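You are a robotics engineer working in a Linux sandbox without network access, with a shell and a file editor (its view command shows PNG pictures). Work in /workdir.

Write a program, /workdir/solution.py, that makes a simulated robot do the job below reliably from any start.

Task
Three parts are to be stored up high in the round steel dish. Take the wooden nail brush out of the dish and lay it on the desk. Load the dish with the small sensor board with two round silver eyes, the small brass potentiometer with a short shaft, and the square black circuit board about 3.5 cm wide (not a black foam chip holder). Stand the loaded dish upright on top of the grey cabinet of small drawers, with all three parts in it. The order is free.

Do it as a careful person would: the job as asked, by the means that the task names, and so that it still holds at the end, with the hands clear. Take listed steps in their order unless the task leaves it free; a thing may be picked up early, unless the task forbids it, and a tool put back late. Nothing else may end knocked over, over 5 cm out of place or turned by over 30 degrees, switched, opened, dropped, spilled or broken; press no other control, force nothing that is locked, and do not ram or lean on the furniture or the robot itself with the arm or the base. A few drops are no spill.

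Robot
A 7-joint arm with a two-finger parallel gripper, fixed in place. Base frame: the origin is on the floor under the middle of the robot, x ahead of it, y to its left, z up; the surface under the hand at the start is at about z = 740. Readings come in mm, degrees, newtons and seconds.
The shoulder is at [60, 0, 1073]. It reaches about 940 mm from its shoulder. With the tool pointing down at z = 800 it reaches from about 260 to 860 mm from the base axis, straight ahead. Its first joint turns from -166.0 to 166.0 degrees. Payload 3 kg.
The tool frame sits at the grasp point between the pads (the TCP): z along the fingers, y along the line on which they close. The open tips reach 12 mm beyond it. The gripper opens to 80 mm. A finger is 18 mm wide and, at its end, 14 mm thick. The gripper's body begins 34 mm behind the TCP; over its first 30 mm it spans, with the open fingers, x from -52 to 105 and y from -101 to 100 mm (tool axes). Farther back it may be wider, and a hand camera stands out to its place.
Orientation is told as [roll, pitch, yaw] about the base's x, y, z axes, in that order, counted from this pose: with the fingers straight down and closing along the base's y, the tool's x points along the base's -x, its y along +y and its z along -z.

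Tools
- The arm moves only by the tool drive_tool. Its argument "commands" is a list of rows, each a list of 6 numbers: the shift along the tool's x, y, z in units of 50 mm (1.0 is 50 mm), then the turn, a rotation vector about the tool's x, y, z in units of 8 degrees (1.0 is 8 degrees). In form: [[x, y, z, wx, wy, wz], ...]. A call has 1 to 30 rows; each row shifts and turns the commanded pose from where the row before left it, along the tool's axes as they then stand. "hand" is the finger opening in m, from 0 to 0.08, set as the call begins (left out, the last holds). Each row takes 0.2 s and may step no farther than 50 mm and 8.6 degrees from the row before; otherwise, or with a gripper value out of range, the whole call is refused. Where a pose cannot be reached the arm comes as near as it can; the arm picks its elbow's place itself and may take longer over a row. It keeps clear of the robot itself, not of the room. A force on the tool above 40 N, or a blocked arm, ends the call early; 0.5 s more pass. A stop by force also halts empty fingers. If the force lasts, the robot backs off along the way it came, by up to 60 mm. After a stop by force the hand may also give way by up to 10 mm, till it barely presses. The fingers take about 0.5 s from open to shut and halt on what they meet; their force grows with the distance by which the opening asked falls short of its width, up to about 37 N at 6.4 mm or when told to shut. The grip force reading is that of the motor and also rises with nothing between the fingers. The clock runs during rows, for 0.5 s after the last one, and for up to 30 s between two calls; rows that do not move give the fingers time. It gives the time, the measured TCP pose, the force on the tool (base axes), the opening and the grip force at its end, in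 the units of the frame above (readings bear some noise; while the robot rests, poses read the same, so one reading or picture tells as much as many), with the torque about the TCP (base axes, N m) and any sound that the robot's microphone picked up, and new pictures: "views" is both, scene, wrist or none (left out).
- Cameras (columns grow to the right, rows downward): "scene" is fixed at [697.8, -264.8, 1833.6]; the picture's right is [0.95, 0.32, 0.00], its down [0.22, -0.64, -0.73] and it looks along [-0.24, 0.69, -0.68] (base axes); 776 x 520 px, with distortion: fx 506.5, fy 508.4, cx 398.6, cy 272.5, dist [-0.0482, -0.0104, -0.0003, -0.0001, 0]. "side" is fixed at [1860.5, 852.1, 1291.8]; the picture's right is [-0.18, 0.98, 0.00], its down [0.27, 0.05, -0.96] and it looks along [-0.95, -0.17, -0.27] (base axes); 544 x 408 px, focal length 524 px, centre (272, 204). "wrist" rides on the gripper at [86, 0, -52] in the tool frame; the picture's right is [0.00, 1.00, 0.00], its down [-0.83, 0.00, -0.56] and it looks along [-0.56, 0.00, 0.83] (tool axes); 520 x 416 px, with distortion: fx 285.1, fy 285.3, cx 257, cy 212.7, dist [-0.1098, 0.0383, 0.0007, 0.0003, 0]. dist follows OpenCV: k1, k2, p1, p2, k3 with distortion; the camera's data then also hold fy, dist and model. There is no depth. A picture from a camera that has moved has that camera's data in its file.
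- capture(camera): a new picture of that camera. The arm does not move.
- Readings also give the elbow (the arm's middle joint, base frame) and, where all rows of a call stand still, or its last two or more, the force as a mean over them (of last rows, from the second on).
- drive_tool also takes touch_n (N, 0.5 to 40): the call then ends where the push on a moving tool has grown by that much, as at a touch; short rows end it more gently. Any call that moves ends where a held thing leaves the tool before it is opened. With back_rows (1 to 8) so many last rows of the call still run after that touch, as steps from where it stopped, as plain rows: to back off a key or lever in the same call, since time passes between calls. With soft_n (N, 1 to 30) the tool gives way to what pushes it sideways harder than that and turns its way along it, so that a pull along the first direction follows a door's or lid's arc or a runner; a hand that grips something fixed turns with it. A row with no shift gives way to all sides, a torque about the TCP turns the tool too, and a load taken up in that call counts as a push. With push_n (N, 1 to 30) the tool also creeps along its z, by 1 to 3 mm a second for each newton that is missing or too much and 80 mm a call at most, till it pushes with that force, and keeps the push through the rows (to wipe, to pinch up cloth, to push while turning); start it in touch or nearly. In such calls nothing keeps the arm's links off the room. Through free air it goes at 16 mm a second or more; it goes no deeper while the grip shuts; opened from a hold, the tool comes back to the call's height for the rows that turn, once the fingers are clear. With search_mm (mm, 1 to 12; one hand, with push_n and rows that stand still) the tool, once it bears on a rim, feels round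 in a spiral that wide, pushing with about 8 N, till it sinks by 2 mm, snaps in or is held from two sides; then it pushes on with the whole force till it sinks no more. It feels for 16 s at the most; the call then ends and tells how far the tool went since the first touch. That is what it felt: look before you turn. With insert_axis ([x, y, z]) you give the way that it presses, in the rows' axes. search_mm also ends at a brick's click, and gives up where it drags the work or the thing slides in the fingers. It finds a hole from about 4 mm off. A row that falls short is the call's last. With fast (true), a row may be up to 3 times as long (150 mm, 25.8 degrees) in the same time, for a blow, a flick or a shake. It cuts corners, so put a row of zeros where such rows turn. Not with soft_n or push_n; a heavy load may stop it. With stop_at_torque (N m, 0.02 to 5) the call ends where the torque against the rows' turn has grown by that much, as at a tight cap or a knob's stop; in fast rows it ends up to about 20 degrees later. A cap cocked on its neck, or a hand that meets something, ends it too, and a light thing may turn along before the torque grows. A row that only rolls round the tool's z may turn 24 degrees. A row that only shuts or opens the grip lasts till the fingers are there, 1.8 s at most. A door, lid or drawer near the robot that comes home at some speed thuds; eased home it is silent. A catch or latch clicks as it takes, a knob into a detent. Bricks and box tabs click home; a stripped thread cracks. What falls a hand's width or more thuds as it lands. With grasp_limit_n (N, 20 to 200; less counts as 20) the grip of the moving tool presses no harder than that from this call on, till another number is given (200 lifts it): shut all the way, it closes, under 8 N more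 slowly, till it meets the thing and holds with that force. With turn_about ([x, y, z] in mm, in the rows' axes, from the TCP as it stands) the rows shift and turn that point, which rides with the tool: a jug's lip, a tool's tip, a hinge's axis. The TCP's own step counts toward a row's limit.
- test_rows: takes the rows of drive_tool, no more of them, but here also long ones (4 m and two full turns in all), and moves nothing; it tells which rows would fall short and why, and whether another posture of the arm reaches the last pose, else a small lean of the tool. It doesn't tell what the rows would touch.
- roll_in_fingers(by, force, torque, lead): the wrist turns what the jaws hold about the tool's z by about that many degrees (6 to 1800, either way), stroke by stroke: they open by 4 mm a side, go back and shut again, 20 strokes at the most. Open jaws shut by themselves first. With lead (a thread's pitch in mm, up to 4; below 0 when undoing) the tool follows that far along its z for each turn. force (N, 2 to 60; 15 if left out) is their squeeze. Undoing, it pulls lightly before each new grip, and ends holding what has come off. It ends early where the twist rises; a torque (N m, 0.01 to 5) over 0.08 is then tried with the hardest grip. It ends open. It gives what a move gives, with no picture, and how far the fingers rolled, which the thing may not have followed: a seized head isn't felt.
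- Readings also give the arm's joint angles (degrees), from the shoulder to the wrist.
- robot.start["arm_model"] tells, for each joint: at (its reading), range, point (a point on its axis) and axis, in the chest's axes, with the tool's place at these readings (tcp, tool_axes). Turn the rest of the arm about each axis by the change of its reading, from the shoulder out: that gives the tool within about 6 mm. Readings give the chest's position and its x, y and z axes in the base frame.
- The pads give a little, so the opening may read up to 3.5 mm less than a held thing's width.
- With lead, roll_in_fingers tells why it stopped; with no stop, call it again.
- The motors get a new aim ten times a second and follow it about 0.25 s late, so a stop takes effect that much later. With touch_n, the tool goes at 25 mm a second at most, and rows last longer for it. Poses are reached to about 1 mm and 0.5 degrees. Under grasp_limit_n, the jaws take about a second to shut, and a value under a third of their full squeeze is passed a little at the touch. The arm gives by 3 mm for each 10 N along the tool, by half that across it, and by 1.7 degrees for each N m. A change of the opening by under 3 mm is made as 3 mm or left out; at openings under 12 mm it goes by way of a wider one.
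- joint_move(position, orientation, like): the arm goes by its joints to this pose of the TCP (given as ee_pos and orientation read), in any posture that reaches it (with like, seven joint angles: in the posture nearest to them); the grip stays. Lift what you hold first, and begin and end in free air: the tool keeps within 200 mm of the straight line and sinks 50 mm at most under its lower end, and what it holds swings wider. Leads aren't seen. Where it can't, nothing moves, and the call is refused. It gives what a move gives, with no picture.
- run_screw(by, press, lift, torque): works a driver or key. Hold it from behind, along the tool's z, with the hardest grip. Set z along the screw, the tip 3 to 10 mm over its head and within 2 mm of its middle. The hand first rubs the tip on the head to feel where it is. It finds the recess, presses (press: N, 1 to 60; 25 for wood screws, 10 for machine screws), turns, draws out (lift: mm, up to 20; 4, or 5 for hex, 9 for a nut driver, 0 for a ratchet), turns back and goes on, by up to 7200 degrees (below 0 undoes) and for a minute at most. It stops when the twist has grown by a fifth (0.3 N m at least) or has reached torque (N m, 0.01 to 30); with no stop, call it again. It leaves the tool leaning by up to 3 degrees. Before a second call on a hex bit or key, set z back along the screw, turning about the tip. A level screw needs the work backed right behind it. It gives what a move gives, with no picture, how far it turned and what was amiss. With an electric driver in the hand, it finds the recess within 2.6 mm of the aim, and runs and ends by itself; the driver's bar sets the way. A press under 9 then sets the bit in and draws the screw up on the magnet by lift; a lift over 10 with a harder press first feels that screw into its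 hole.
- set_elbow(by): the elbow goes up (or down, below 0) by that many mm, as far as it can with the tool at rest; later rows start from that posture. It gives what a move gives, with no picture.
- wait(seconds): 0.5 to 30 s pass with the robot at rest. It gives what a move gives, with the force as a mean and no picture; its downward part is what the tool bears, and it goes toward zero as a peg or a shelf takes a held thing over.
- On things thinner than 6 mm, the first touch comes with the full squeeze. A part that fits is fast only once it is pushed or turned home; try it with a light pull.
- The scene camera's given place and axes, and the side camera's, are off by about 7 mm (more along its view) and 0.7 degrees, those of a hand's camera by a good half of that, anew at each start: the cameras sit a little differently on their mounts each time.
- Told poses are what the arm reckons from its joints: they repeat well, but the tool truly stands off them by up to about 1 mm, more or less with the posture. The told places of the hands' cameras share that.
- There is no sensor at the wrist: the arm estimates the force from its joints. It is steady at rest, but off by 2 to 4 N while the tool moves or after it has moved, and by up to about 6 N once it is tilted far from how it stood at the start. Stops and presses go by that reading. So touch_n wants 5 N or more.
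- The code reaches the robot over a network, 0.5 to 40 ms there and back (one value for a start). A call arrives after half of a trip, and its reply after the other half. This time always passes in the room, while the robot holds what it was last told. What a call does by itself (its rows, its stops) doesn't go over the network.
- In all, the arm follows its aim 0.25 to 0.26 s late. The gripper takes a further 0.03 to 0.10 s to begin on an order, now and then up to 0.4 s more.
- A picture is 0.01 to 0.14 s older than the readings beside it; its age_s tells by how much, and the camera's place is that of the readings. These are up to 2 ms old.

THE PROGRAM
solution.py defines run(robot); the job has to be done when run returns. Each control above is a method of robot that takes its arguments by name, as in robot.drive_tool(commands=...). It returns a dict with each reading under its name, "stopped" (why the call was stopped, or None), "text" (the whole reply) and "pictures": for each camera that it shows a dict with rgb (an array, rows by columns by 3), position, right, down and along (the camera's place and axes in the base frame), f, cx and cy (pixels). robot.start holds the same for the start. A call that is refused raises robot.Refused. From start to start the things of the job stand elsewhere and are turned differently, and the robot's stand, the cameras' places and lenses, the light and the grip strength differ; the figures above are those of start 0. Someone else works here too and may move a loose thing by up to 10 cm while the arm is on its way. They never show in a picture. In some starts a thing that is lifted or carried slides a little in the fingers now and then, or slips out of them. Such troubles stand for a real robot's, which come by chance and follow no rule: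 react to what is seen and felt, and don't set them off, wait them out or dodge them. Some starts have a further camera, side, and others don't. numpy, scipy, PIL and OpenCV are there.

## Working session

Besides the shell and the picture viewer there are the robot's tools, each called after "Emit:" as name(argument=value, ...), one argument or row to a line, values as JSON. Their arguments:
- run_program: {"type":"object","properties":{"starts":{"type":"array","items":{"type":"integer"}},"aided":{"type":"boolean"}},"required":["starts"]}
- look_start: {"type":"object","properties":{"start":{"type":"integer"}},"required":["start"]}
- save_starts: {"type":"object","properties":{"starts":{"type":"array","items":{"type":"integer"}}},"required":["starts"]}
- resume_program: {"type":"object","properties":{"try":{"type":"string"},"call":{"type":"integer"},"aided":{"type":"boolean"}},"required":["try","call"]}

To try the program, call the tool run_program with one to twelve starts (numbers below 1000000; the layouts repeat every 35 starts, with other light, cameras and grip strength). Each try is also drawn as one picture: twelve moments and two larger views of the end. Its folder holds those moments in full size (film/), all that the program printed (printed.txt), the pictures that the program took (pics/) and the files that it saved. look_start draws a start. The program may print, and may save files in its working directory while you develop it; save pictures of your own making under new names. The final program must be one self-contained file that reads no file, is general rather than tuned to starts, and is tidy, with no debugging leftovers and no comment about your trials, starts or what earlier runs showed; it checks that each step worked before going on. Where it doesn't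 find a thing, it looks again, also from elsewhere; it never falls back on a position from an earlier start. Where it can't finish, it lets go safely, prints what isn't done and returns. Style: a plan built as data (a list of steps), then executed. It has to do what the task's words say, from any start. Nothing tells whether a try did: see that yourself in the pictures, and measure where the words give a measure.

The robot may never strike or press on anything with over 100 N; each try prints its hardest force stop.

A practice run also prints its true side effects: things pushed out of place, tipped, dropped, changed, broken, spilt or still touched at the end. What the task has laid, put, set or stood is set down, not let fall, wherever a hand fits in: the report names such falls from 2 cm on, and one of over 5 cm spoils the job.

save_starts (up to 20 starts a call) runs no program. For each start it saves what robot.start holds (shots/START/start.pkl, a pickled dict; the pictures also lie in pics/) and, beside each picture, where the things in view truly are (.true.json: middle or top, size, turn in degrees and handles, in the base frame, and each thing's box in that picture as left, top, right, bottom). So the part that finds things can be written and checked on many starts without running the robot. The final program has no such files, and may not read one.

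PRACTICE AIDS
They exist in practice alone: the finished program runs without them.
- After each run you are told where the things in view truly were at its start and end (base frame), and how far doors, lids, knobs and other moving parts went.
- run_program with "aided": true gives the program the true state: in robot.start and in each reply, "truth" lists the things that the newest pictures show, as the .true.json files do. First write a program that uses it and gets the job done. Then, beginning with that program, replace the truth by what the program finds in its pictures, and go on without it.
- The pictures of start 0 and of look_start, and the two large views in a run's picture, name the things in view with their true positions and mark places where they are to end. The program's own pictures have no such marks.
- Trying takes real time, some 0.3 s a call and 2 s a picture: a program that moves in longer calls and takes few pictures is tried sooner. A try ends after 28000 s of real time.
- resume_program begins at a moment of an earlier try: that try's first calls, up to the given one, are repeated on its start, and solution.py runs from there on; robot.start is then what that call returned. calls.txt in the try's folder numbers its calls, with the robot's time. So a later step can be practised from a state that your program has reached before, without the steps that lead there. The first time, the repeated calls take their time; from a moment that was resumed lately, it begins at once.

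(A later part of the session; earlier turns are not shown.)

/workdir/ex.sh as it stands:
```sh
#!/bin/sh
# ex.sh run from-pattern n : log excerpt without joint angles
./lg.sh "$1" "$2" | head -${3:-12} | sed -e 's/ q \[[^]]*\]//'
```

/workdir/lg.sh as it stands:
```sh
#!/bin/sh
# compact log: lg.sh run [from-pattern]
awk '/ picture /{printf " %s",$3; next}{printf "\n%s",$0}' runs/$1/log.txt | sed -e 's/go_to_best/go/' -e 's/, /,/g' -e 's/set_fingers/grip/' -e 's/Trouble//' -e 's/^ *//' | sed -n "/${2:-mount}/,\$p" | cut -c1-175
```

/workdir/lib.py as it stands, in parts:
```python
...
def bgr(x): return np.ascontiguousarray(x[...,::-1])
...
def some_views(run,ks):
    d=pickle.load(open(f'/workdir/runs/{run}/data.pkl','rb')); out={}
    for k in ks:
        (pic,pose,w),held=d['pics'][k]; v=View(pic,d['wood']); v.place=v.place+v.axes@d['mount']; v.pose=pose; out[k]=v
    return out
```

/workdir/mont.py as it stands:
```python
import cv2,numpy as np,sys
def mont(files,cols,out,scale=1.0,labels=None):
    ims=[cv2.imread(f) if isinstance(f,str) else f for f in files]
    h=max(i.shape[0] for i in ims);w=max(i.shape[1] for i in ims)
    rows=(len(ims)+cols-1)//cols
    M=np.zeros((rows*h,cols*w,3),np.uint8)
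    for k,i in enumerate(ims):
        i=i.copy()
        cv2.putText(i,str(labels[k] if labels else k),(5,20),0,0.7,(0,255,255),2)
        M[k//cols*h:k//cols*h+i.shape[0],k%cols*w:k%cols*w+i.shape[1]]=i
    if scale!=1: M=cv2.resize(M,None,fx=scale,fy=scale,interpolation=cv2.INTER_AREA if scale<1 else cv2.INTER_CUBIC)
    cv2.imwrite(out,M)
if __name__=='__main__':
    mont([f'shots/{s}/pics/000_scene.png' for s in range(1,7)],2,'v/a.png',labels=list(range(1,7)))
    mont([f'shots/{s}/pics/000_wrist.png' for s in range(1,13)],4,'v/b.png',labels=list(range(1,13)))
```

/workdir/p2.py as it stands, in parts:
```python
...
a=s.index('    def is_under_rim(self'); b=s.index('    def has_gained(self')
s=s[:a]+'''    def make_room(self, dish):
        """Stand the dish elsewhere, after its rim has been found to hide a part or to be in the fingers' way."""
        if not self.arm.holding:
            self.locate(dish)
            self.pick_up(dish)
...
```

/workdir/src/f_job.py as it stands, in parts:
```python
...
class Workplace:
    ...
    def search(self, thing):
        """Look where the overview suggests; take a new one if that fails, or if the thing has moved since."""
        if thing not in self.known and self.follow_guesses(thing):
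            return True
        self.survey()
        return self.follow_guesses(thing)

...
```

Emit:
run_program(
  starts=[141,142,143,144,145,146,147,148,149,150,151,152],
)

```text
start 141: the program ran to its end; ended at 374 s after 197 calls; force stops 0; side effects: none; picture: runs/040_start141/film.png
truly, at the start (base frame, mm): nail brush middle [300.0, 390.0, 771.0], turned 0.0 degrees; electronics desk top [580.0, 500.0, 740.0], turned 0.0 degrees; distance sensor middle [666.0, 476.0, 747.0], turned -117.0 degrees; parts dish top [300.0, 390.0, 754.0], turned 0.0 degrees; brass potentiometer middle [475.0, 293.0, 748.0], turned 39.0 degrees; stepper driver board middle [830.0, 328.0, 744.0], turned -173.0 degrees; steel parts dish middle [300.0, 390.0, 761.0], turned 0.0 degrees; small parts cabinet top top [90.0, 885.0, 1040.0], turned 0.0 degrees
truly, at the end (base frame, mm): nail brush middle [554.0, 400.0, 757.0], turned 3.0 degrees; electronics desk top [580.0, 500.0, 740.0], turned 0.0 degrees; distance sensor middle [105.0, 894.0, 1061.0], turned -171.0 degrees; parts dish top [90.0, 881.0, 1054.0], turned -88.0 degrees; brass potentiometer middle [117.0, 853.0, 1062.0], turned 32.0 degrees; stepper driver board middle [67.0, 866.0, 1058.0], turned 37.0 degrees; steel parts dish middle [90.0, 881.0, 1061.0], turned -88.0 degrees; small parts cabinet top top [90.0, 885.0, 1040.0], turned 0.0 degrees; driver chip middle [67.0, 858.0, 1061.0], turned 37.0 degrees; brass potentiometer shaft middle [124.0, 863.0, 1062.0], turned to 0.0 degrees (shut 0.0, open 300.0); black jumper cap middle [78.0, 871.0, 1061.0], turned 37.0 degrees; brass spacer middle [70.0, 830.0, 978.0], turned -6.0 degrees; brass spacer middle [42.0,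 830.0, 978.0], turned 0.0 degrees; trimmer middle [111.0, 832.0, 975.0], turned -10.0 degrees; top second small parts cabinet drawer middle [42.0, 880.0, 988.0], slid to 0.0 (shut 0.0, open 125.0); trimmer middle [138.0, 832.0, 975.0], turned 8.0 degrees
truly, parts that move: top second small parts cabinet drawer slides from 0 (shut) to 125 (open) mm: 0 at the start, 0 to 0 on the way, 0 at the end; top left small parts cabinet drawer slides from 0 (shut) to 125 (open) mm: 0 at the start, 0 to 0 on the way, 0 at the end; top third small parts cabinet drawer slides from 0 (shut) to 125 (open) mm: 0 at the start, 0 to 0 on the way, 0 at the end; second second small parts cabinet drawer slides from 0 (shut) to 125 (open) mm: 0 at the start, 0 to 0 on the way, 0 at the end; second left small parts cabinet drawer slides from 0 (shut) to 125 (open) mm: 0 at the start, 0 to 0 on the way, 0 at the end; second third small parts cabinet drawer slides from 0 (shut) to 125 (open) mm: 0 at the start, 0 to 0 on the way, 0 at the end; top right small parts cabinet drawer slides from 0 (shut) to 125 (open) mm: 0 at the start, 0 to 0 on the way, 0 at the end; third second small parts cabinet drawer slides from 0 (shut) to 125 (open) mm: 0 at the start, 0 to 0 on the way, 0 at the end
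Trying to lay the nail brush on the desk: it slipped out of the fingers.
Done: the brush lies on the desk and the loaded dish stands on the cabinet.

start 142: the program did not end by itself; ended at 159 s after 87 calls; force stops 0; side effects: distance sensor is still touched; picture: runs/040_start142/film.png
truly, at the start (base frame, mm): nail brush middle [300.0, 390.0, 771.0], turned 0.0 degrees; electronics desk top [580.0, 500.0, 740.0], turned 0.0 degrees; distance sensor middle [635.0, 316.0, 747.0], turned -85.0 degrees; parts dish top [300.0, 390.0, 754.0], turned 0.0 degrees; brass potentiometer middle [676.0, 289.0, 748.0], turned -42.0 degrees; stepper driver board middle [696.0, 496.0, 744.0], turned 168.0 degrees; steel parts dish middle [300.0, 390.0, 761.0], turned 0.0 degrees; small parts cabinet top top [90.0, 885.0, 1040.0], turned 0.0 degrees
truly, at the end (base frame, mm): nail brush middle [533.0, 400.0, 757.0], turned 1.0 degrees; electronics desk top [580.0, 500.0, 740.0], turned 0.0 degrees; distance sensor middle [635.0, 315.0, 792.0], turned -85.0 degrees; parts dish top [300.0, 390.0, 754.0], turned 0.0 degrees; brass potentiometer middle [676.0, 289.0, 748.0], turned -42.0 degrees; stepper driver board middle [696.0, 496.0, 744.0], turned 168.0 degrees; steel parts dish middle [300.0, 390.0, 761.0], turned 0.0 degrees; small parts cabinet top top [90.0, 885.0, 1040.0], turned 0.0 degrees; driver chip middle [702.0, 501.0, 747.0], turned 168.0 degrees; green rechargeable cell middle [750.0, 546.0, 748.0], turned 0.0 degrees; orange rechargeable cell middle [750.0, 561.0, 748.0], turned 0.0 degrees; iron stand middle [528.0, 555.0, 763.0], turned 0.0 degrees; soldering iron middle [514.0, 556.0, 780.0], turned 0.0 degrees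; cell tray middle [750.0, 570.0, 744.0], turned 0.0 degrees; blue rechargeable cell middle [750.0, 576.0, 748.0], turned 0.0 degrees; purple rechargeable cell middle [750.0, 591.0, 748.0], turned 0.0 degrees
truly, parts that move: top second small parts cabinet drawer slides from 0 (shut) to 125 (open) mm: 0 at the start, 0 to 0 on the way, 0 at the end; top third small parts cabinet drawer slides from 0 (shut) to 125 (open) mm: 0 at the start, 0 to 0 on the way, 0 at the end; top left small parts cabinet drawer slides from 0 (shut) to 125 (open) mm: 0 at the start, 0 to 0 on the way, 0 at the end; second second small parts cabinet drawer slides from 0 (shut) to 125 (open) mm: 0 at the start, 0 to 0 on the way, 0 at the end; top right small parts cabinet drawer slides from 0 (shut) to 125 (open) mm: 0 at the start, 0 to 0 on the way, 0 at the end; second third small parts cabinet drawer slides from 0 (shut) to 125 (open) mm: 0 at the start, 0 to 0 on the way, 0 at the end; second left small parts cabinet drawer slides from 0 (shut) to 125 (open) mm: 0 at the start, 0 to 0 on the way, 0 at the end; supply power key slides from 0 (shut) to 2 (open) mm: -0 at the start, -0 to -0 on the way, -0 at the end

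start 143: the program ran to its end; ended at 335 s after 177 calls; force stops 0; side effects: none; picture: runs/040_start143/film.png
truly, at the start (base frame, mm): nail brush middle [200.0, 390.0, 771.0], turned 0.0 degrees; electronics desk top [480.0, 500.0, 740.0], turned 0.0 degrees; distance sensor middle [455.0, 304.0, 747.0], turned 18.0 degrees; parts dish top [200.0, 390.0, 754.0], turned 0.0 degrees; brass potentiometer middle [493.0, 401.0, 748.0], turned -42.0 degrees; stepper driver board middle [732.0, 385.0, 744.0], turned 53.0 degrees; steel parts dish middle [200.0, 390.0, 761.0], turned 0.0 degrees; small parts cabinet top top [-10.0, 885.0, 1040.0], turned 0.0 degrees
truly, at the end (base frame, mm): nail brush middle [390.0, 400.0, 757.0], turned 1.0 degrees; electronics desk top [480.0, 500.0, 740.0], turned 0.0 degrees; distance sensor middle [7.0, 904.0, 1061.0], turned 156.0 degrees; parts dish top [-9.0, 881.0, 1054.0], turned 139.0 degrees; brass potentiometer middle [23.0, 859.0, 1062.0], turned 58.0 degrees; stepper driver board middle [-30.0, 863.0, 1058.0], turned -148.0 degrees; steel parts dish middle [-9.0, 881.0, 1061.0], turned 139.0 degrees; small parts cabinet top top [-10.0, 885.0, 1040.0], turned 0.0 degrees; black jumper cap middle [-42.0, 859.0, 1061.0], turned -148.0 degrees; brass potentiometer shaft middle [25.0, 871.0, 1062.0], turned to 0.0 degrees (shut 0.0, open 300.0); driver chip middle [-30.0, 871.0, 1061.0], turned -148.0 degrees; brass spacer middle [-30.0, 830.0, 978.0], turned -6.0 degrees; trimmer middle [11.0, 832.0, 975.0], turned -10.0 degrees; brass spacer middle [-58.0, 830.0, 978.0], turned 0.0 degrees; trimmer middle [38.0, 832.0, 975.0], turned 8.0 degrees; top third small parts cabinet drawer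 middle [39.0, 880.0, 988.0], slid to 0.0 (shut 0.0, open 125.0)
truly, parts that move: top third small parts cabinet drawer slides from 0 (shut) to 125 (open) mm: 0 at the start, 0 to 0 on the way, 0 at the end; top second small parts cabinet drawer slides from 0 (shut) to 125 (open) mm: 0 at the start, 0 to 0 on the way, 0 at the end; top right small parts cabinet drawer slides from 0 (shut) to 125 (open) mm: 0 at the start, 0 to 0 on the way, 0 at the end; second third small parts cabinet drawer slides from 0 (shut) to 125 (open) mm: 0 at the start, 0 to 0 on the way, 0 at the end; voltage dial turns from 0 (shut) to 270 (open) degrees: 0 at the start, 0 to 0 on the way, 0 at the end; second right small parts cabinet drawer slides from 0 (shut) to 125 (open) mm: 0 at the start, 0 to 0 on the way, 0 at the end; supply power key slides from 0 (shut) to 2 (open) mm: -0 at the start, -0 to -0 on the way, -0 at the end; fan rotor turns from 0 (shut) to 360 (open) degrees: 0 at the start, 0 to 0 on the way, 0 at the end
Done: the brush lies on the desk and the loaded dish stands on the cabinet.

start 144: the program ran to its end; ended at 367 s after 189 calls; force stops 0; side effects: none; picture: runs/040_start144/film.png
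truly, at the start (base frame, mm): nail brush middle [340.0, -200.0, 771.0], turned -90.0 degrees; electronics desk top [450.0, -480.0, 740.0], turned -90.0 degrees; distance sensor middle [255.0, -519.0, 747.0], turned -116.0 degrees; parts dish top [340.0, -200.0, 754.0], turned -90.0 degrees; brass potentiometer middle [346.0, -405.0, 748.0], turned -52.0 degrees; stepper driver board middle [229.0, -633.0, 744.0], turned 40.0 degrees; steel parts dish middle [340.0, -200.0, 761.0], turned -90.0 degrees; small parts cabinet top top [835.0, 10.0, 1040.0], turned -90.0 degrees
truly, at the end (base frame, mm): nail brush middle [364.0, -603.0, 757.0], turned -88.0 degrees; electronics desk top [450.0, -480.0, 740.0], turned -90.0 degrees; distance sensor middle [830.0, 25.0, 1061.0], turned 173.0 degrees; parts dish top [834.0, -1.0, 1054.0], turned 177.0 degrees; brass potentiometer middle [861.0, -5.0, 1062.0], turned -115.0 degrees; stepper driver board middle [827.0, -26.0, 1058.0], turned 68.0 degrees; steel parts dish middle [834.0, -1.0, 1061.0], turned 177.0 degrees; small parts cabinet top top [835.0, 10.0, 1040.0], turned -90.0 degrees; driver chip middle [831.0, -33.0, 1061.0], turned 68.0 degrees; brass potentiometer shaft middle [861.0, -17.0, 1058.0], turned to 0.0 degrees (shut 0.0, open 300.0); top third small parts cabinet drawer middle [830.0, -39.0, 988.0], slid to 0.0 (shut 0.0, open 125.0); top second small parts cabinet drawer middle [830.0, 58.0, 988.0], slid to 0.0 (shut 0.0, open 125.0); spare relay middle [781.0, 127.0, 978.0], turned -96.0 degrees; top right small parts cabinet drawer middle [830.0, -136.0, 988.0], slid to 0.0 (shut 0.0, open 125.0); top left small parts cabinet drawer middle [830.0, 155.0, 988.0], slid to 0.0 (shut 0.0,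 open 125.0); spare relay middle [781.0, 156.0, 978.0], turned -83.0 degrees
truly, parts that move: top second small parts cabinet drawer slides from 0 (shut) to 125 (open) mm: 0 at the start, 0 to 0 on the way, 0 at the end; top left small parts cabinet drawer slides from 0 (shut) to 125 (open) mm: 0 at the start, 0 to 0 on the way, 0 at the end; top third small parts cabinet drawer slides from 0 (shut) to 125 (open) mm: 0 at the start, 0 to 0 on the way, 0 at the end; top right small parts cabinet drawer slides from 0 (shut) to 125 (open) mm: 0 at the start, 0 to 0 on the way, 0 at the end; second right small parts cabinet drawer slides from 0 (shut) to 125 (open) mm: 0 at the start, 0 to 0 on the way, 0 at the end; heat dial turns from 0 (shut) to 270 (open) degrees: 0 at the start, 0 to 0 on the way, 0 at the end; station power key slides from 0 (shut) to 2 (open) mm: -0 at the start, -0 to -0 on the way, -0 at the end; second third small parts cabinet drawer slides from 0 (shut) to 125 (open) mm: 0 at the start, 0 to 0 on the way, 0 at the end
Done: the brush lies on the desk and the loaded dish stands on the cabinet.

start 145: the program ran to its end; ended at 1122 s after 687 calls; force stops 1, the hardest at 40 N; side effects: pot brass is still touched; picture: runs/040_start145/film.png
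truly, at the start (base frame, mm): nail brush middle [250.0, 390.0, 771.0], turned 0.0 degrees; electronics desk top [530.0, 500.0, 740.0], turned 0.0 degrees; distance sensor middle [683.0, 419.0, 747.0], turned 122.0 degrees; parts dish top [250.0, 390.0, 754.0], turned 0.0 degrees; brass potentiometer middle [361.0, 388.0, 748.0], turned 123.0 degrees; stepper driver board middle [598.0, 481.0, 744.0], turned -173.0 degrees; steel parts dish middle [250.0, 390.0, 761.0], turned 0.0 degrees; small parts cabinet top top [40.0, 885.0, 1040.0], turned 0.0 degrees
truly, at the end (base frame, mm): nail brush middle [485.0, 377.0, 757.0], turned 0.0 degrees; electronics desk top [530.0, 500.0, 740.0], turned 0.0 degrees; distance sensor middle [666.0, 369.0, 761.0], turned 122.0 degrees; parts dish top [681.0, 373.0, 754.0], turned -3.0 degrees; brass potentiometer middle [671.0, 626.0, 1008.0], turned -137.0 degrees; stepper driver board middle [691.0, 402.0, 758.0], turned 64.0 degrees; steel parts dish middle [681.0, 373.0, 761.0], turned -3.0 degrees; small parts cabinet top top [40.0, 885.0, 1040.0], turned 0.0 degrees; brass potentiometer shaft middle [667.0, 616.0, 1003.0], turned to 0.0 degrees (shut 0.0, open 300.0); clogged carbon filter middle [610.0, 773.0, 829.0], turned 0.0 degrees; purple rechargeable cell middle [700.0, 591.0, 748.0], turned 0.0 degrees; blinker kit board middle [635.0, 620.0, 746.0], turned 0.0 degrees; blue rechargeable cell middle [700.0, 576.0, 748.0], turned 0.0 degrees; fan rotor middle [610.0, 797.0, 827.0], turned to 0.0 degrees (shut 0.0, open 360.0); orange rechargeable cell middle [700.0, 561.0, 748.0], turned 0.0 degrees; green rechargeable cell middle [700.0, 546.0, 748.0], turned 0.0 degrees
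truly, parts that move: top second small parts cabinet drawer slides from 0 (shut) to 125 (open) mm: 0 at the start, 0 to 0 on the way, 0 at the end; top left small parts cabinet drawer slides from 0 (shut) to 125 (open) mm: 0 at the start, 0 to 0 on the way, 0 at the end; top third small parts cabinet drawer slides from 0 (shut) to 125 (open) mm: 0 at the start, 0 to 0 on the way, 0 at the end; second second small parts cabinet drawer slides from 0 (shut) to 125 (open) mm: 0 at the start, 0 to 0 on the way, 0 at the end; second left small parts cabinet drawer slides from 0 (shut) to 125 (open) mm: 0 at the start, 0 to 0 on the way, 0 at the end; second third small parts cabinet drawer slides from 0 (shut) to 125 (open) mm: 0 at the start, 0 to 0 on the way, 0 at the end; top right small parts cabinet drawer slides from 0 (shut) to 125 (open) mm: 0 at the start, 0 to 0 on the way, 0 at the end; third second small parts cabinet drawer slides from 0 (shut) to 125 (open) mm: 0 at the start, 0 to 0 on the way, 0 at the end
Trying to put the sensor board in the dish: it slipped out of the fingers.
Trying to put the potentiometer in the dish: it slipped out of the fingers.
Trying to put the potentiometer in the dish: the potentiometer is no longer where it was.
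Trying to put the potentiometer in the dish: the dish's rim is in the way.
Trying to put the potentiometer in the dish: the potentiometer is not to be seen in the dish.
Trying to put the potentiometer in the dish: the potentiometer is not to be seen.
Trying to put the potentiometer in the dish: the potentiometer is not to be seen.
Trying to put the potentiometer in the dish: the potentiometer is not to be seen.
Trying to put the potentiometer in the dish: the potentiometer is not to be seen.
Not done: put the potentiometer in the dish; see that nothing is spilt; stand the dish on the cabinet; check the dish on the cabinet.

start 146: the program ran to its end; ended at 338 s after 184 calls; force stops 0; side effects: none; picture: runs/040_start146/film.png
truly, at the start (base frame, mm): nail brush middle [390.0, -150.0, 771.0], turned -90.0 degrees; electronics desk top [500.0, -430.0, 740.0], turned -90.0 degrees; distance sensor middle [451.0, -470.0, 747.0], turned 140.0 degrees; parts dish top [390.0, -150.0, 754.0], turned -90.0 degrees; brass potentiometer middle [327.0, -483.0, 748.0], turned 139.0 degrees; stepper driver board middle [400.0, -288.0, 744.0], turned -14.0 degrees; steel parts dish middle [390.0, -150.0, 761.0], turned -90.0 degrees; small parts cabinet top top [885.0, 60.0, 1040.0], turned -90.0 degrees
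truly, at the end (base frame, mm): nail brush middle [387.0, -605.0, 757.0], turned -91.0 degrees; electronics desk top [500.0, -430.0, 740.0], turned -90.0 degrees; distance sensor middle [868.0, 64.0, 1061.0], turned 67.0 degrees; parts dish top [884.0, 57.0, 1054.0], turned -164.0 degrees; brass potentiometer middle [883.0, 19.0, 1063.0], turned 3.0 degrees; stepper driver board middle [907.0, 64.0, 1058.0], turned -161.0 degrees; steel parts dish middle [884.0, 57.0, 1061.0], turned -164.0 degrees; small parts cabinet top top [885.0, 60.0, 1040.0], turned -90.0 degrees; black jumper cap middle [895.0, 62.0, 1061.0], turned -161.0 degrees; brass potentiometer shaft middle [894.0, 24.0, 1062.0], turned to 0.0 degrees (shut 0.0, open 300.0); driver chip middle [909.0, 71.0, 1061.0], turned -161.0 degrees; top third small parts cabinet drawer middle [880.0, 11.0, 988.0], slid to 0.0 (shut 0.0, open 125.0); top second small parts cabinet drawer middle [880.0, 108.0, 988.0], slid to 0.0 (shut 0.0, open 125.0); brass spacer middle [830.0, 108.0, 978.0], turned -90.0 degrees; trimmer middle [832.0, 12.0, 975.0], turned -82.0 degrees; trimmer middle [832.0, -17.0, 975.0], turned -93.0 degrees
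truly, parts that move: top second small parts cabinet drawer slides from 0 (shut) to 125 (open) mm: 0 at the start, 0 to 0 on the way, 0 at the end; top right small parts cabinet drawer slides from 0 (shut) to 125 (open) mm: 0 at the start, 0 to 0 on the way, 0 at the end; top third small parts cabinet drawer slides from 0 (shut) to 125 (open) mm: 0 at the start, 0 to 0 on the way, 0 at the end; second right small parts cabinet drawer slides from 0 (shut) to 125 (open) mm: 0 at the start, 0 to 0 on the way, 0 at the end; fan rotor turns from 0 (shut) to 360 (open) degrees: 0 at the start, 0 to 0 on the way, 0 at the end; heat dial turns from 0 (shut) to 270 (open) degrees: 0 at the start, 0 to 0 on the way, 0 at the end; top left small parts cabinet drawer slides from 0 (shut) to 125 (open) mm: 0 at the start, 0 to 0 on the way, 0 at the end; brass potentiometer shaft turns from 0 (shut) to 300 (open) degrees: 0 at the start, 0 to 0 on the way, 0 at the end
Done: the brush lies on the desk and the loaded dish stands on the cabinet.

start 147: the program ran to its end; ended at 342 s after 178 calls; force stops 0; side effects: none; picture: runs/040_start147/film.png
truly, at the start (base frame, mm): nail brush middle [340.0, -150.0, 771.0], turned -90.0 degrees; electronics desk top [450.0, -430.0, 740.0], turned -90.0 degrees; distance sensor middle [356.0, -376.0, 747.0], turned -93.0 degrees; parts dish top [340.0, -150.0, 754.0], turned -90.0 degrees; brass potentiometer middle [449.0, -196.0, 748.0], turned 2.0 degrees; stepper driver board middle [246.0, -381.0, 744.0], turned 51.0 degrees; steel parts dish middle [340.0, -150.0, 761.0], turned -90.0 degrees; small parts cabinet top top [835.0, 60.0, 1040.0], turned -90.0 degrees
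truly, at the end (base frame, mm): nail brush middle [339.0, -539.0, 757.0], turned -91.0 degrees; electronics desk top [450.0, -430.0, 740.0], turned -90.0 degrees; distance sensor middle [814.0, 71.0, 1061.0], turned -139.0 degrees; parts dish top [834.0, 55.0, 1054.0], turned -153.0 degrees; brass potentiometer middle [865.0, 60.0, 1062.0], turned -67.0 degrees; stepper driver board middle [836.0, 28.0, 1058.0], turned 107.0 degrees; steel parts dish middle [834.0, 55.0, 1061.0], turned -153.0 degrees; small parts cabinet top top [835.0, 60.0, 1040.0], turned -90.0 degrees; driver chip middle [843.0, 26.0, 1061.0], turned 107.0 degrees; brass potentiometer shaft middle [873.0, 52.0, 1058.0], turned to -0.0 degrees (shut 0.0, open 300.0); top third small parts cabinet drawer middle [830.0, 11.0, 988.0], slid to 0.0 (shut 0.0, open 125.0); top second small parts cabinet drawer middle [830.0, 108.0, 988.0], slid to 0.0 (shut 0.0, open 125.0); top right small parts cabinet drawer middle [830.0, -86.0, 988.0], slid to 0.0 (shut 0.0, open 125.0); top left small parts cabinet drawer middle [830.0, 205.0, 988.0], slid to 0.0 (shut 0.0, open 125.0); second third small parts cabinet drawer middle [830.0, 11.0, 915.0], slid to 0.0 (shut 0.0, open 125.0); second second small parts cabinet drawer middle [830.0, 108.0, 915.0], slid to 0.0 (shut 0.0, open 125.0)
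truly, parts that move: top second small parts cabinet drawer slides from 0 (shut) to 125 (open) mm: 0 at the start, 0 to 0 on the way, 0 at the end; top third small parts cabinet drawer slides from 0 (shut) to 125 (open) mm: 0 at the start, 0 to 0 on the way, 0 at the end; top left small parts cabinet drawer slides from 0 (shut) to 125 (open) mm: 0 at the start, 0 to 0 on the way, 0 at the end; voltage dial turns from 0 (shut) to 270 (open) degrees: 0 at the start, 0 to 0 on the way, 0 at the end; supply power key slides from 0 (shut) to 2 (open) mm: -0 at the start, -0 to -0 on the way, -0 at the end; fan rotor turns from 0 (shut) to 360 (open) degrees: 0 at the start, 0 to 0 on the way, 0 at the end; heat dial turns from 0 (shut) to 270 (open) degrees: 0 at the start, 0 to 0 on the way, 0 at the end; top right small parts cabinet drawer slides from 0 (shut) to 125 (open) mm: 0 at the start, 0 to 0 on the way, 0 at the end
Done: the brush lies on the desk and the loaded dish stands on the cabinet.

start 148: the program did not end by itself; ended at 109 s after 52 calls; force stops 0; side effects: brush is still touched; picture: runs/040_start148/film.png
truly, at the start (base frame, mm): nail brush middle [340.0, -200.0, 771.0], turned -90.0 degrees; electronics desk top [450.0, -480.0, 740.0], turned -90.0 degrees; distance sensor middle [430.0, -499.0, 747.0], turned 36.0 degrees; parts dish top [340.0, -200.0, 754.0], turned -90.0 degrees; brass potentiometer middle [483.0, -549.0, 748.0], turned 94.0 degrees; stepper driver board middle [238.0, -639.0, 744.0], turned -113.0 degrees; steel parts dish middle [340.0, -200.0, 761.0], turned -90.0 degrees; small parts cabinet top top [835.0, 10.0, 1040.0], turned -90.0 degrees
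truly, at the end (base frame, mm): nail brush middle [339.0, -200.0, 823.0], turned -89.0 degrees; electronics desk top [450.0, -480.0, 740.0], turned -90.0 degrees; distance sensor middle [430.0, -499.0, 747.0], turned 36.0 degrees; parts dish top [340.0, -200.0, 754.0], turned -90.0 degrees; brass potentiometer middle [483.0, -549.0, 748.0], turned 94.0 degrees; stepper driver board middle [238.0, -639.0, 744.0], turned -113.0 degrees; steel parts dish middle [340.0, -200.0, 761.0], turned -90.0 degrees; small parts cabinet top top [835.0, 10.0, 1040.0], turned -90.0 degrees; supply lead plug middle [513.0, -181.0, 768.0], turned -90.0 degrees; LED lamp board middle [505.0, -200.0, 749.0], turned -90.0 degrees; supply lead middle [582.0, -210.0, 760.0]; soldering iron middle [506.0, -414.0, 780.0], turned -90.0 degrees; iron stand middle [505.0, -428.0, 763.0], turned -90.0 degrees; iron cord middle [583.0, -325.0, 751.0]; cross screwdriver middle [575.0, -50.0, 755.0], turned -86.0 degrees; microfibre cloth middle [339.0, 108.0, 761.0], its own corners [[384.0, 211.0, 743.0], [420.0, 95.0, 743.0], [289.0, -22.0, 743.0], [339.0, 167.0, 804.0]], 28% lying open
truly, parts that move: top second small parts cabinet drawer slides from 0 (shut) to 125 (open) mm: 0 at the start, 0 to 0 on the way, 0 at the end; top left small parts cabinet drawer slides from 0 (shut) to 125 (open) mm: 0 at the start, 0 to 0 on the way, 0 at the end; top right small parts cabinet drawer slides from 0 (shut) to 125 (open) mm: 0 at the start, 0 to 0 on the way, 0 at the end; top third small parts cabinet drawer slides from 0 (shut) to 125 (open) mm: 0 at the start, 0 to 0 on the way, 0 at the end; second right small parts cabinet drawer slides from 0 (shut) to 125 (open) mm: 0 at the start, 0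 to 0 on the way, 0 at the end; second third small parts cabinet drawer slides from 0 (shut) to 125 (open) mm: 0 at the start, 0 to 0 on the way, 0 at the end; supply power key slides from 0 (shut) to 2 (open) mm: -0 at the start, -0 to -0 on the way, -0 at the end; heat dial turns from 0 (shut) to 270 (open) degrees: 0 at the start, 0 to 0 on the way, 0 at the end

start 149: the program ran to its end; ended at 373 s after 195 calls; force stops 0; side effects: none; picture: runs/040_start149/film.png
truly, at the start (base frame, mm): nail brush middle [340.0, -200.0, 771.0], turned -90.0 degrees; electronics desk top [450.0, -480.0, 740.0], turned -90.0 degrees; distance sensor middle [291.0, -520.0, 747.0], turned 68.0 degrees; parts dish top [340.0, -200.0, 754.0], turned -90.0 degrees; brass potentiometer middle [438.0, -303.0, 748.0], turned -104.0 degrees; stepper driver board middle [233.0, -568.0, 744.0], turned -24.0 degrees; steel parts dish middle [340.0, -200.0, 761.0], turned -90.0 degrees; small parts cabinet top top [835.0, 10.0, 1040.0], turned -90.0 degrees; trimmer middle [782.0, -67.0, 975.0], turned -93.0 degrees; top right small parts cabinet drawer middle [830.0, -136.0, 988.0], slid to 0.0 (shut 0.0, open 125.0)
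truly, at the end (base frame, mm): nail brush middle [364.0, -628.0, 757.0], turned -90.0 degrees; electronics desk top [450.0, -480.0, 740.0], turned -90.0 degrees; distance sensor middle [817.0, 26.0, 1061.0], turned 38.0 degrees; parts dish top [830.0, 13.0, 1054.0], turned -139.0 degrees; brass potentiometer middle [867.0, 24.0, 1062.0], turned 126.0 degrees; stepper driver board middle [837.0, -10.0, 1058.0], turned -75.0 degrees; steel parts dish middle [830.0, 13.0, 1061.0], turned -139.0 degrees; small parts cabinet top top [835.0, 10.0, 1040.0], turned -90.0 degrees; driver chip middle [831.0, -8.0, 1061.0], turned -75.0 degrees; brass potentiometer shaft middle [857.0, 30.0, 1062.0], turned to 0.0 degrees (shut 0.0, open 300.0); top second small parts cabinet drawer middle [830.0, 58.0, 988.0], slid to 0.0 (shut 0.0, open 125.0); top third small parts cabinet drawer middle [830.0, -39.0, 988.0], slid to 0.0 (shut 0.0, open 125.0); top left small parts cabinet drawer middle [830.0, 155.0, 988.0], slid to 0.0 (shut 0.0, open 125.0); top right small parts cabinet drawer middle [830.0, -136.0, 988.0], slid to 0.0 (shut 0.0, open 125.0); second second small parts cabinet drawer middle [830.0, 58.0, 915.0], slid to 0.0 (shut 0.0, open 125.0); second third small parts cabinet drawer middle [830.0, -39.0, 915.0], slid to 0.0 (shut 0.0, open 125.0)
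truly, parts that move: top right small parts cabinet drawer slides from 0 (shut) to 125 (open) mm: 0 at the start, 0 to 0 on the way, 0 at the end; top second small parts cabinet drawer slides from 0 (shut) to 125 (open) mm: 0 at the start, 0 to 0 on the way, 0 at the end; top left small parts cabinet drawer slides from 0 (shut) to 125 (open) mm: 0 at the start, 0 to 0 on the way, 0 at the end; second right small parts cabinet drawer slides from 0 (shut) to 125 (open) mm: 0 at the start, 0 to 0 on the way, 0 at the end; top third small parts cabinet drawer slides from 0 (shut) to 125 (open) mm: 0 at the start, 0 to 0 on the way, 0 at the end; supply power key slides from 0 (shut) to 2 (open) mm: -0 at the start, -0 to -0 on the way, -0 at the end; fan rotor turns from 0 (shut) to 360 (open) degrees: 0 at the start, 0 to 0 on the way, 0 at the end; heat dial turns from 0 (shut) to 270 (open) degrees: 0 at the start, 0 to 0 on the way, 0 at the end
Done: the brush lies on the desk and the loaded dish stands on the cabinet.

start 150: the program did not end by itself; ended at 322 s after 174 calls; force stops 0; side effects: pot brass is still touched; pot brass shaft is still touched; picture: runs/040_start150/film.png
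truly, at the start (base frame, mm): nail brush middle [200.0, 390.0, 771.0], turned 0.0 degrees; electronics desk top [480.0, 500.0, 740.0], turned 0.0 degrees; distance sensor middle [575.0, 315.0, 747.0], turned 3.0 degrees; parts dish top [200.0, 390.0, 754.0], turned 0.0 degrees; brass potentiometer middle [326.0, 324.0, 748.0], turned 162.0 degrees; stepper driver board middle [509.0, 315.0, 744.0], turned 46.0 degrees; steel parts dish middle [200.0, 390.0, 761.0], turned 0.0 degrees; small parts cabinet top top [-10.0, 885.0, 1040.0], turned 0.0 degrees
truly, at the end (base frame, mm): nail brush middle [410.0, 400.0, 757.0], turned 1.0 degrees; electronics desk top [480.0, 500.0, 740.0], turned 0.0 degrees; distance sensor middle [217.0, 368.0, 761.0], turned 5.0 degrees; parts dish top [200.0, 390.0, 754.0], turned 0.0 degrees; brass potentiometer middle [325.0, 323.0, 793.0], turned 163.0 degrees; stepper driver board middle [181.0, 418.0, 758.0], turned 124.0 degrees; steel parts dish middle [200.0, 390.0, 761.0], turned 0.0 degrees; small parts cabinet top top [-10.0, 885.0, 1040.0], turned 0.0 degrees; brass potentiometer shaft middle [313.0, 322.0, 794.0], turned to -0.0 degrees (shut 0.0, open 300.0); driver chip middle [189.0, 417.0, 761.0], turned 124.0 degrees; soldering iron middle [414.0, 556.0, 780.0], turned 0.0 degrees; iron stand middle [428.0, 555.0, 763.0], turned 0.0 degrees; LED lamp board middle [200.0, 555.0, 749.0], turned 0.0 degrees; supply lead plug middle [181.0, 563.0, 768.0], turned 0.0 degrees; iron cord middle [325.0, 633.0, 751.0]; supply lead middle [210.0, 632.0, 760.0]
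truly, parts that move: top third small parts cabinet drawer slides from 0 (shut) to 125 (open) mm: 0 at the start, 0 to 0 on the way, 0 at the end; top second small parts cabinet drawer slides from 0 (shut) to 125 (open) mm: 0 at the start, 0 to 0 on the way, 0 at the end; top right small parts cabinet drawer slides from 0 (shut) to 125 (open) mm: 0 at the start, 0 to 0 on the way, 0 at the end; top left small parts cabinet drawer slides from 0 (shut) to 125 (open) mm: 0 at the start, 0 to 0 on the way, 0 at the end; second third small parts cabinet drawer slides from 0 (shut) to 125 (open) mm: 0 at the start, 0 to 0 on the way, 0 at the end; supply power key slides from 0 (shut) to 2 (open) mm: -0 at the start, -0 to -0 on the way, -0 at the end; voltage dial turns from 0 (shut) to 270 (open) degrees: 0 at the start, 0 to 0 on the way, 0 at the end; second right small parts cabinet drawer slides from 0 (shut) to 125 (open) mm: 0 at the start, 0 to 0 on the way, 0 at the end
Trying to put the black board in the dish: it slipped out of the fingers.
Trying to put the black board in the dish: it slipped out of the fingers.

start 151: the program ran to its end; ended at 380 s after 198 calls; force stops 0; side effects: none; picture: runs/040_start151/film.png
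truly, at the start (base frame, mm): nail brush middle [200.0, 390.0, 771.0], turned 0.0 degrees; electronics desk top [480.0, 500.0, 740.0], turned 0.0 degrees; distance sensor middle [594.0, 366.0, 747.0], turned 166.0 degrees; parts dish top [200.0, 390.0, 754.0], turned 0.0 degrees; brass potentiometer middle [604.0, 425.0, 748.0], turned -118.0 degrees; stepper driver board middle [560.0, 269.0, 744.0], turned -121.0 degrees; steel parts dish middle [200.0, 390.0, 761.0], turned 0.0 degrees; small parts cabinet top top [-10.0, 885.0, 1040.0], turned 0.0 degrees
truly, at the end (base frame, mm): nail brush middle [435.0, 400.0, 757.0], turned 0.0 degrees; electronics desk top [480.0, 500.0, 740.0], turned 0.0 degrees; distance sensor middle [-2.0, 894.0, 1061.0], turned -37.0 degrees; parts dish top [-14.0, 880.0, 1054.0], turned 164.0 degrees; brass potentiometer middle [19.0, 854.0, 1062.0], turned 44.0 degrees; stepper driver board middle [-39.0, 858.0, 1058.0], turned 41.0 degrees; steel parts dish middle [-14.0, 880.0, 1061.0], turned 164.0 degrees; small parts cabinet top top [-10.0, 885.0, 1040.0], turned 0.0 degrees; driver chip middle [-38.0, 851.0, 1061.0], turned 41.0 degrees; brass potentiometer shaft middle [24.0, 865.0, 1062.0], turned to 0.0 degrees (shut 0.0, open 300.0); black jumper cap middle [-28.0, 865.0, 1061.0], turned 41.0 degrees; brass spacer middle [-30.0, 830.0, 978.0], turned -6.0 degrees; trimmer middle [11.0, 832.0, 975.0], turned -10.0 degrees; brass spacer middle [-58.0, 830.0, 978.0], turned 0.0 degrees; top third small parts cabinet drawer middle [39.0, 880.0, 988.0], slid to 0.0 (shut 0.0, open 125.0); trimmer middle [38.0, 832.0, 975.0], turned 8.0 degrees
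truly, parts that move: top second small parts cabinet drawer slides from 0 (shut) to 125 (open) mm: 0 at the start, 0 to 0 on the way, 0 at the end; top left small parts cabinet drawer slides from 0 (shut) to 125 (open) mm: 0 at the start, 0 to 0 on the way, 0 at the end; top third small parts cabinet drawer slides from 0 (shut) to 125 (open) mm: 0 at the start, 0 to 0 on the way, 0 at the end; second second small parts cabinet drawer slides from 0 (shut) to 125 (open) mm: 0 at the start, 0 to 0 on the way, 0 at the end; second left small parts cabinet drawer slides from 0 (shut) to 125 (open) mm: 0 at the start, 0 to 0 on the way, 0 at the end; second third small parts cabinet drawer slides from 0 (shut) to 125 (open) mm: 0 at the start, 0 to 0 on the way, 0 at the end; top right small parts cabinet drawer slides from 0 (shut) to 125 (open) mm: 0 at the start, 0 to 0 on the way, 0 at the end; third second small parts cabinet drawer slides from 0 (shut) to 125 (open) mm: 0 at the start, 0 to 0 on the way, 0 at the end
Done: the brush lies on the desk and the loaded dish stands on the cabinet.

start 152: the program ran to its end; ended at 366 s after 190 calls; force stops 0; side effects: none; picture: runs/040_start152/film.png
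truly, at the start (base frame, mm): nail brush middle [300.0, 390.0, 771.0], turned 0.0 degrees; electronics desk top [580.0, 500.0, 740.0], turned 0.0 degrees; distance sensor middle [570.0, 321.0, 747.0], turned 158.0 degrees; parts dish top [300.0, 390.0, 754.0], turned 0.0 degrees; brass potentiometer middle [711.0, 384.0, 748.0], turned -128.0 degrees; stepper driver board middle [804.0, 302.0, 744.0], turned -46.0 degrees; steel parts dish middle [300.0, 390.0, 761.0], turned 0.0 degrees; small parts cabinet top top [90.0, 885.0, 1040.0], turned 0.0 degrees
truly, at the end (base frame, mm): nail brush middle [509.0, 425.0, 757.0], turned 0.0 degrees; electronics desk top [580.0, 500.0, 740.0], turned 0.0 degrees; distance sensor middle [76.0, 883.0, 1061.0], turned 89.0 degrees; parts dish top [91.0, 883.0, 1054.0], turned -68.0 degrees; brass potentiometer middle [92.0, 924.0, 1062.0], turned -176.0 degrees; stepper driver board middle [116.0, 881.0, 1058.0], turned -174.0 degrees; steel parts dish middle [91.0, 883.0, 1061.0], turned -68.0 degrees; small parts cabinet top top [90.0, 885.0, 1040.0], turned 0.0 degrees; driver chip middle [120.0, 888.0, 1061.0], turned -174.0 degrees; brass potentiometer shaft middle [81.0, 918.0, 1062.0], turned to 0.0 degrees (shut 0.0, open 300.0); brass spacer middle [70.0, 830.0, 978.0], turned -6.0 degrees; brass spacer middle [42.0, 830.0, 978.0], turned 0.0 degrees; trimmer middle [111.0, 832.0, 975.0], turned -10.0 degrees; top second small parts cabinet drawer middle [42.0, 880.0, 988.0], slid to 0.0 (shut 0.0, open 125.0); top third small parts cabinet drawer middle [139.0, 880.0, 988.0], slid to 0.0 (shut 0.0, open 125.0); trimmer middle [138.0, 832.0, 975.0], turned 8.0 degrees
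truly, parts that move: top second small parts cabinet drawer slides from 0 (shut) to 125 (open) mm: 0 at the start, 0 to 0 on the way, 0 at the end; top left small parts cabinet drawer slides from 0 (shut) to 125 (open) mm: 0 at the start, 0 to 0 on the way, 0 at the end; second right small parts cabinet drawer slides from 0 (shut) to 125 (open) mm: 0 at the start, 0 to 0 on the way, 0 at the end; second third small parts cabinet drawer slides from 0 (shut) to 125 (open) mm: 0 at the start, 0 to 0 on the way, 0 at the end; supply power key slides from 0 (shut) to 2 (open) mm: -0 at the start, -0 to -0 on the way, -0 at the end; top right small parts cabinet drawer slides from 0 (shut) to 125 (open) mm: 0 at the start, 0 to 0 on the way, 0 at the end; top third small parts cabinet drawer slides from 0 (shut) to 125 (open) mm: 0 at the start, 0 to 0 on the way, 0 at the end; voltage dial turns from 0 (shut) to 270 (open) degrees: 0 at the start, 0 to 0 on the way, 0 at the end
Done: the brush lies on the desk and the loaded dish stands on the cabinet.
```

```bash
cd /workdir && for s in 142 148 150; do ls runs/040_start$s; tail -3 runs/040_start$s/printed.txt; tail -2 runs/040_start$s/calls.txt; done; free -m; ps aux --sort=-rss | head -8 | cut -c1-200; dmesg 2>/dev/null | tail -5; cat /sys/fs/cgroup/memory.events 2>/dev/null; cat /sys/fs/cgroup/memory.max /sys/fs/cgroup/memory.peak 2>/dev/null; df -h /workdir /tmp | tail -2; du -sh runs; ls -la --time-style=full-iso runs/040_*/calls.txt | awk '{print $7,$9}'
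```

```text
calls.txt
film
film.png
pics
printed.txt
solution.py
86 157.4 s drive_tool
87 158.9 s drive_tool
calls.txt
film
film.png
pics
printed.txt
solution.py
51 107.8 s drive_tool
52 109.5 s drive_tool
calls.txt
film
film.png
pics
printed.txt
solution.py
Trying to put the black board in the dish: it slipped out of the fingers.
Trying to put the black board in the dish: it slipped out of the fingers.
173 320.2 s drive_tool
174 321.7 s drive_tool
               total        used        free      shared  buff/cache   available
Mem:            3984         356        3260          13         597        3627
Swap:              0           0           0
USER       PID %CPU %MEM    VSZ   RSS TTY      STAT START   TIME COMMAND
root         1  0.2  0.2  63072 11840 ?        S<Ll Dec24   2:27 /process_api --firecracker-init --addr 0.0.0.0:2024 --max-ws-buffer-size 32768 --block-local-connections --log-vsock-port 5002 --contro
agent    12060  0.0  0.1   7112  4192 ?        R    11:18   0:00 ps aux --sort=-rss
agent    12062  0.0  0.0   7696  3356 ?        S    11:18   0:00 cut -c1-200
agent    12047  0.0  0.0   6092  3352 ?        S    11:18   0:00 bash /dev/fd/3
agent      439  0.0  0.0   6092  3348 ?        Ss   Dec24   0:01 bash /dev/fd/3
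agent    12061  0.0  0.0   7696  3272 ?        S    11:18   0:00 head -8
/dev/vda        252G  9.9G   72G  13% /
/dev/vda        252G  9.9G   72G  13% /
7.8G	runs
00:00:00.000000000 runs/040_start141/calls.txt
00:00:00.000000000 runs/040_start142/calls.txt
00:00:00.000000000 runs/040_start143/calls.txt
00:00:00.000000000 runs/040_start144/calls.txt
00:00:00.000000000 runs/040_start145/calls.txt
00:00:00.000000000 runs/040_start146/calls.txt
00:00:00.000000000 runs/040_start147/calls.txt
00:00:00.000000000 runs/040_start148/calls.txt
00:00:00.000000000 runs/040_start149/calls.txt
00:00:00.000000000 runs/040_start150/calls.txt
00:00:00.000000000 runs/040_start151/calls.txt
00:00:00.000000000 runs/040_start152/calls.txt
```

```bash
cd /workdir && ./ex.sh 040_start145 "guesses potentiometer" 75 | cut -c1-130 | grep -v route_to
```

```text
265.4 guesses potentiometer [[350,390],[788,526],[870,526],[790,568]]
271.9 go [370,451,867,0,24,72] cost 0.3 #28
271.9 spot potentiometer ([354,388,740],34,0.71)
278.6 go [358,392,812,0,0,34] cost 1.4
279.9 grip 37 -> 37.0 #29
279.9 confirm potentiometer [0.6,0.8,0.0] ([354,389,740],33,0.78)
288.2 feel False at [359.2,391.8,754.2] aim [359.2,392.2,754.0] F [1.2,0.9,-0.3] w 37.0
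289.6 grip 0 -> 21.0
304.9 STOP drive_tool {} | stopped in row 4: the held thing left the tool; the commanded pose is now the measured one | 
304.9 move RAISED ('it slipped out of the fingers') [336,385,834,0,0,16] [76,15,-20,142,12,24,30] stopped in row 4: the held thing
304.9 go RAISED ('it slipped out of the fingers') [336,385,834,0,0,16] [76,15,-20,142,12,24,30] stopped in row 4: the held thing l
309.9 go [352,392,865,0,24,19] cost 1.0 #30
309.9 spot potentiometer ([336,388,740],9,0.48)
317.1 go [347,389,813,0,5,9] cost 2.1
318.4 grip 37 -> 37.0 #31
318.4 confirm RAISED ('the potentiometer is no longer where it was') [347,389,813,0,5,9] [73,20,-18,137,21,29,28] None
324.5 go [397,408,868,0,24,19] cost 0.8 #32
324.5 spot potentiometer ([334,389,740],9,0.69)
332.0 go [198,382,966,0,6,10] cost 0.1 #33
332.0 spot dish ([247,391,740],0,0.81)
337.6 go [190,461,830,-20,0,40] cost 0.0
338.9 grip 26 -> 26.0 #34
338.9 confirm dish [-1.0,-1.0,0.0] ([246,390,740],-18,0.68)
348.3 feel False at [201.6,444.1,774.3] aim [200.9,444.0,774.5] F [0.1,2.3,-1.1] w 26.0
349.7 grip 0 -> 4.0
361.6 go [632,431,819,-20,0,40] cost -6.6
367.5 feel True at [632.9,430.0,775.6] aim [632.2,429.9,763.1] F [-1.7,3.2,-2.9] w 4.0
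369.8 grip 26 -> 26.0
375.0 go [642,355,985,0,-6,32] cost 0.1 #35
375.0 spot dish ([674,375,740],1,0.8)
375.0 contents 3436 new 0
380.5 go [386,428,868,0,24,37] cost 0.3 #36
380.5 spot potentiometer ([335,388,740],7,0.72)
387.3 go [335,388,813,0,0,97] cost 3.3
388.6 grip 51 -> 51.0 #37
388.6 confirm potentiometer [2.0,1.2,0.0] ([337,389,740],5,0.82)
397.6 feel False at [337.2,388.9,753.8] aim [337.0,388.8,754.0] F [0.7,0.3,-0.8] w 51.0
399.0 grip 0 -> 24.5
414.1 go [698,352,833,0,0,135] cost -1.0 #38
414.1 confirm dish [0.0,-3.0,0.0] ([674,372,740],-17,0.56)
422.5 feel True at [697.7,347.1,767.3] aim [698.2,347.9,755.7] F [1.2,0.8,1.1] w 24.0
424.7 grip 34 -> 34.0
427.8 grip 0 -> 24.2
433.4 feel True at [699.1,348.1,767.4] aim [698.2,347.9,755.7] F [0.3,0.6,0.1] w 24.0
434.7 grip 38 -> 38.0
443.1 grip 0 -> 24.2
448.5 feel True at [699.0,348.5,767.3] aim [698.2,347.9,755.7] F [-0.4,1.1,-0.9] w 24.2
449.8 grip 42 -> 42.2
452.6 STOP drive_tool {'push_n': 10} | stopped in row 12: the force on the tool passed its limit at 40 N (the readings are from a 
455.7 grip 0 -> 24.2
461.8 feel True at [699.1,348.0,767.2] aim [698.2,347.9,755.7] F [1.1,0.4,-0.3] w 24.2
463.1 grip 46 -> 46.0
473.3 go [704,346,985,0,-6,139] cost 0.0 #39
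473.3 spot dish ([681,373,740],0,0.81)
473.3 contents 3176 new 28
480.2 go [732,369,967,0,6,175] cost 0.4 #40
480.2 spot dish ([680,374,740],0,0.82)
480.2 contents 3264 new 20
480.2 guesses potentiometer [[350,390],[350,390],[788,526],[602,490]]
489.4 go [290,411,869,0,24,162] cost 0.4 #41
489.4 spot potentiometer None
493.9 go [285,412,987,0,24,161] cost 0.2 #42
493.9 spot potentiometer None
499.2 go [338,394,866,0,18,162] cost 1.6 #43
499.2 spot potentiometer None
503.9 go [314,402,1072,0,18,161] cost 1.6 #44
503.9 spot potentiometer None
511.6 go [724,525,867,0,24,180] cost 0.4 #45
511.6 spot potentiometer None
516.0 go [720,526,988,0,24,180] cost 0.2 #46
516.0 spot potentiometer None
522.3 go [538,483,868,0,24,186] cost 0.3 #47
```

```bash
cd /workdir && cat > t39.py <<'EOF'
import glob,re,collections
H=collections.defaultdict(list)
for f in sorted(glob.glob('runs/*/log.txt')):
    if f[5:8]<'019': continue
    last=None
    for l in open(f):
        m=re.search(r'confirm ([a-z ]+) \[',l)
        if m: last=m.group(1)
        m=re.search(r'set_fingers 0 -> ([0-9.]+)',l)
        if m and last: H[last].append((float(m.group(1)),f[5:-8])); last=None
for k in ('sensor board','potentiometer','black board'):
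    print(k,sorted(collections.Counter(int(w) for w,_ in H[k]).items()))
print([x for x in H['sensor board'] if 5<x[0]<36]); print([x for x in H['potentiometer'] if x[0]>22.5 or 3<x[0]<19])
EOF
python t39.py
cat > t36.py <<'EOF'
from lib import *
vs=some_views('040_start145',[30,31,37,38,39,41])
mont([cv2.resize(bgr(v.rgb)[140:440,130:430],None,fx=1.4,fy=1.4) for v in vs.values()],3,'v/a.png',1)
EOF
python t36.py
```

```text
sensor board [(0, 3), (12, 2), (13, 2), (14, 1), (18, 4), (19, 1), (25, 1), (39, 1), (40, 37), (41, 13), (43, 31), (44, 14)]
potentiometer [(0, 3), (3, 1), (19, 1), (20, 4), (21, 78), (22, 2), (24, 3), (25, 3)]
black board [(21, 5), (28, 1), (30, 2), (31, 3), (32, 64), (33, 33)]
[(18.8, '019_start45'), (13.0, '019_start53'), (18.9, '026_start106'), (18.7, '028_start113'), (19.0, '029_start121'), (12.6, '029_start123'), (13.2, '034_start113'), (12.8, '035_start113'), (18.8, '036_start123'), (25.4, '037_start127'), (14.1, '040_start141')]
[(22.6, '023_start27'), (24.9, '025_start34'), (25.3, '028_start113'), (25.0, '028_start117'), (24.5, '028_start118'), (3.4, '029_start125'), (25.3, '036_start116'), (24.5, '040_start145')]
```

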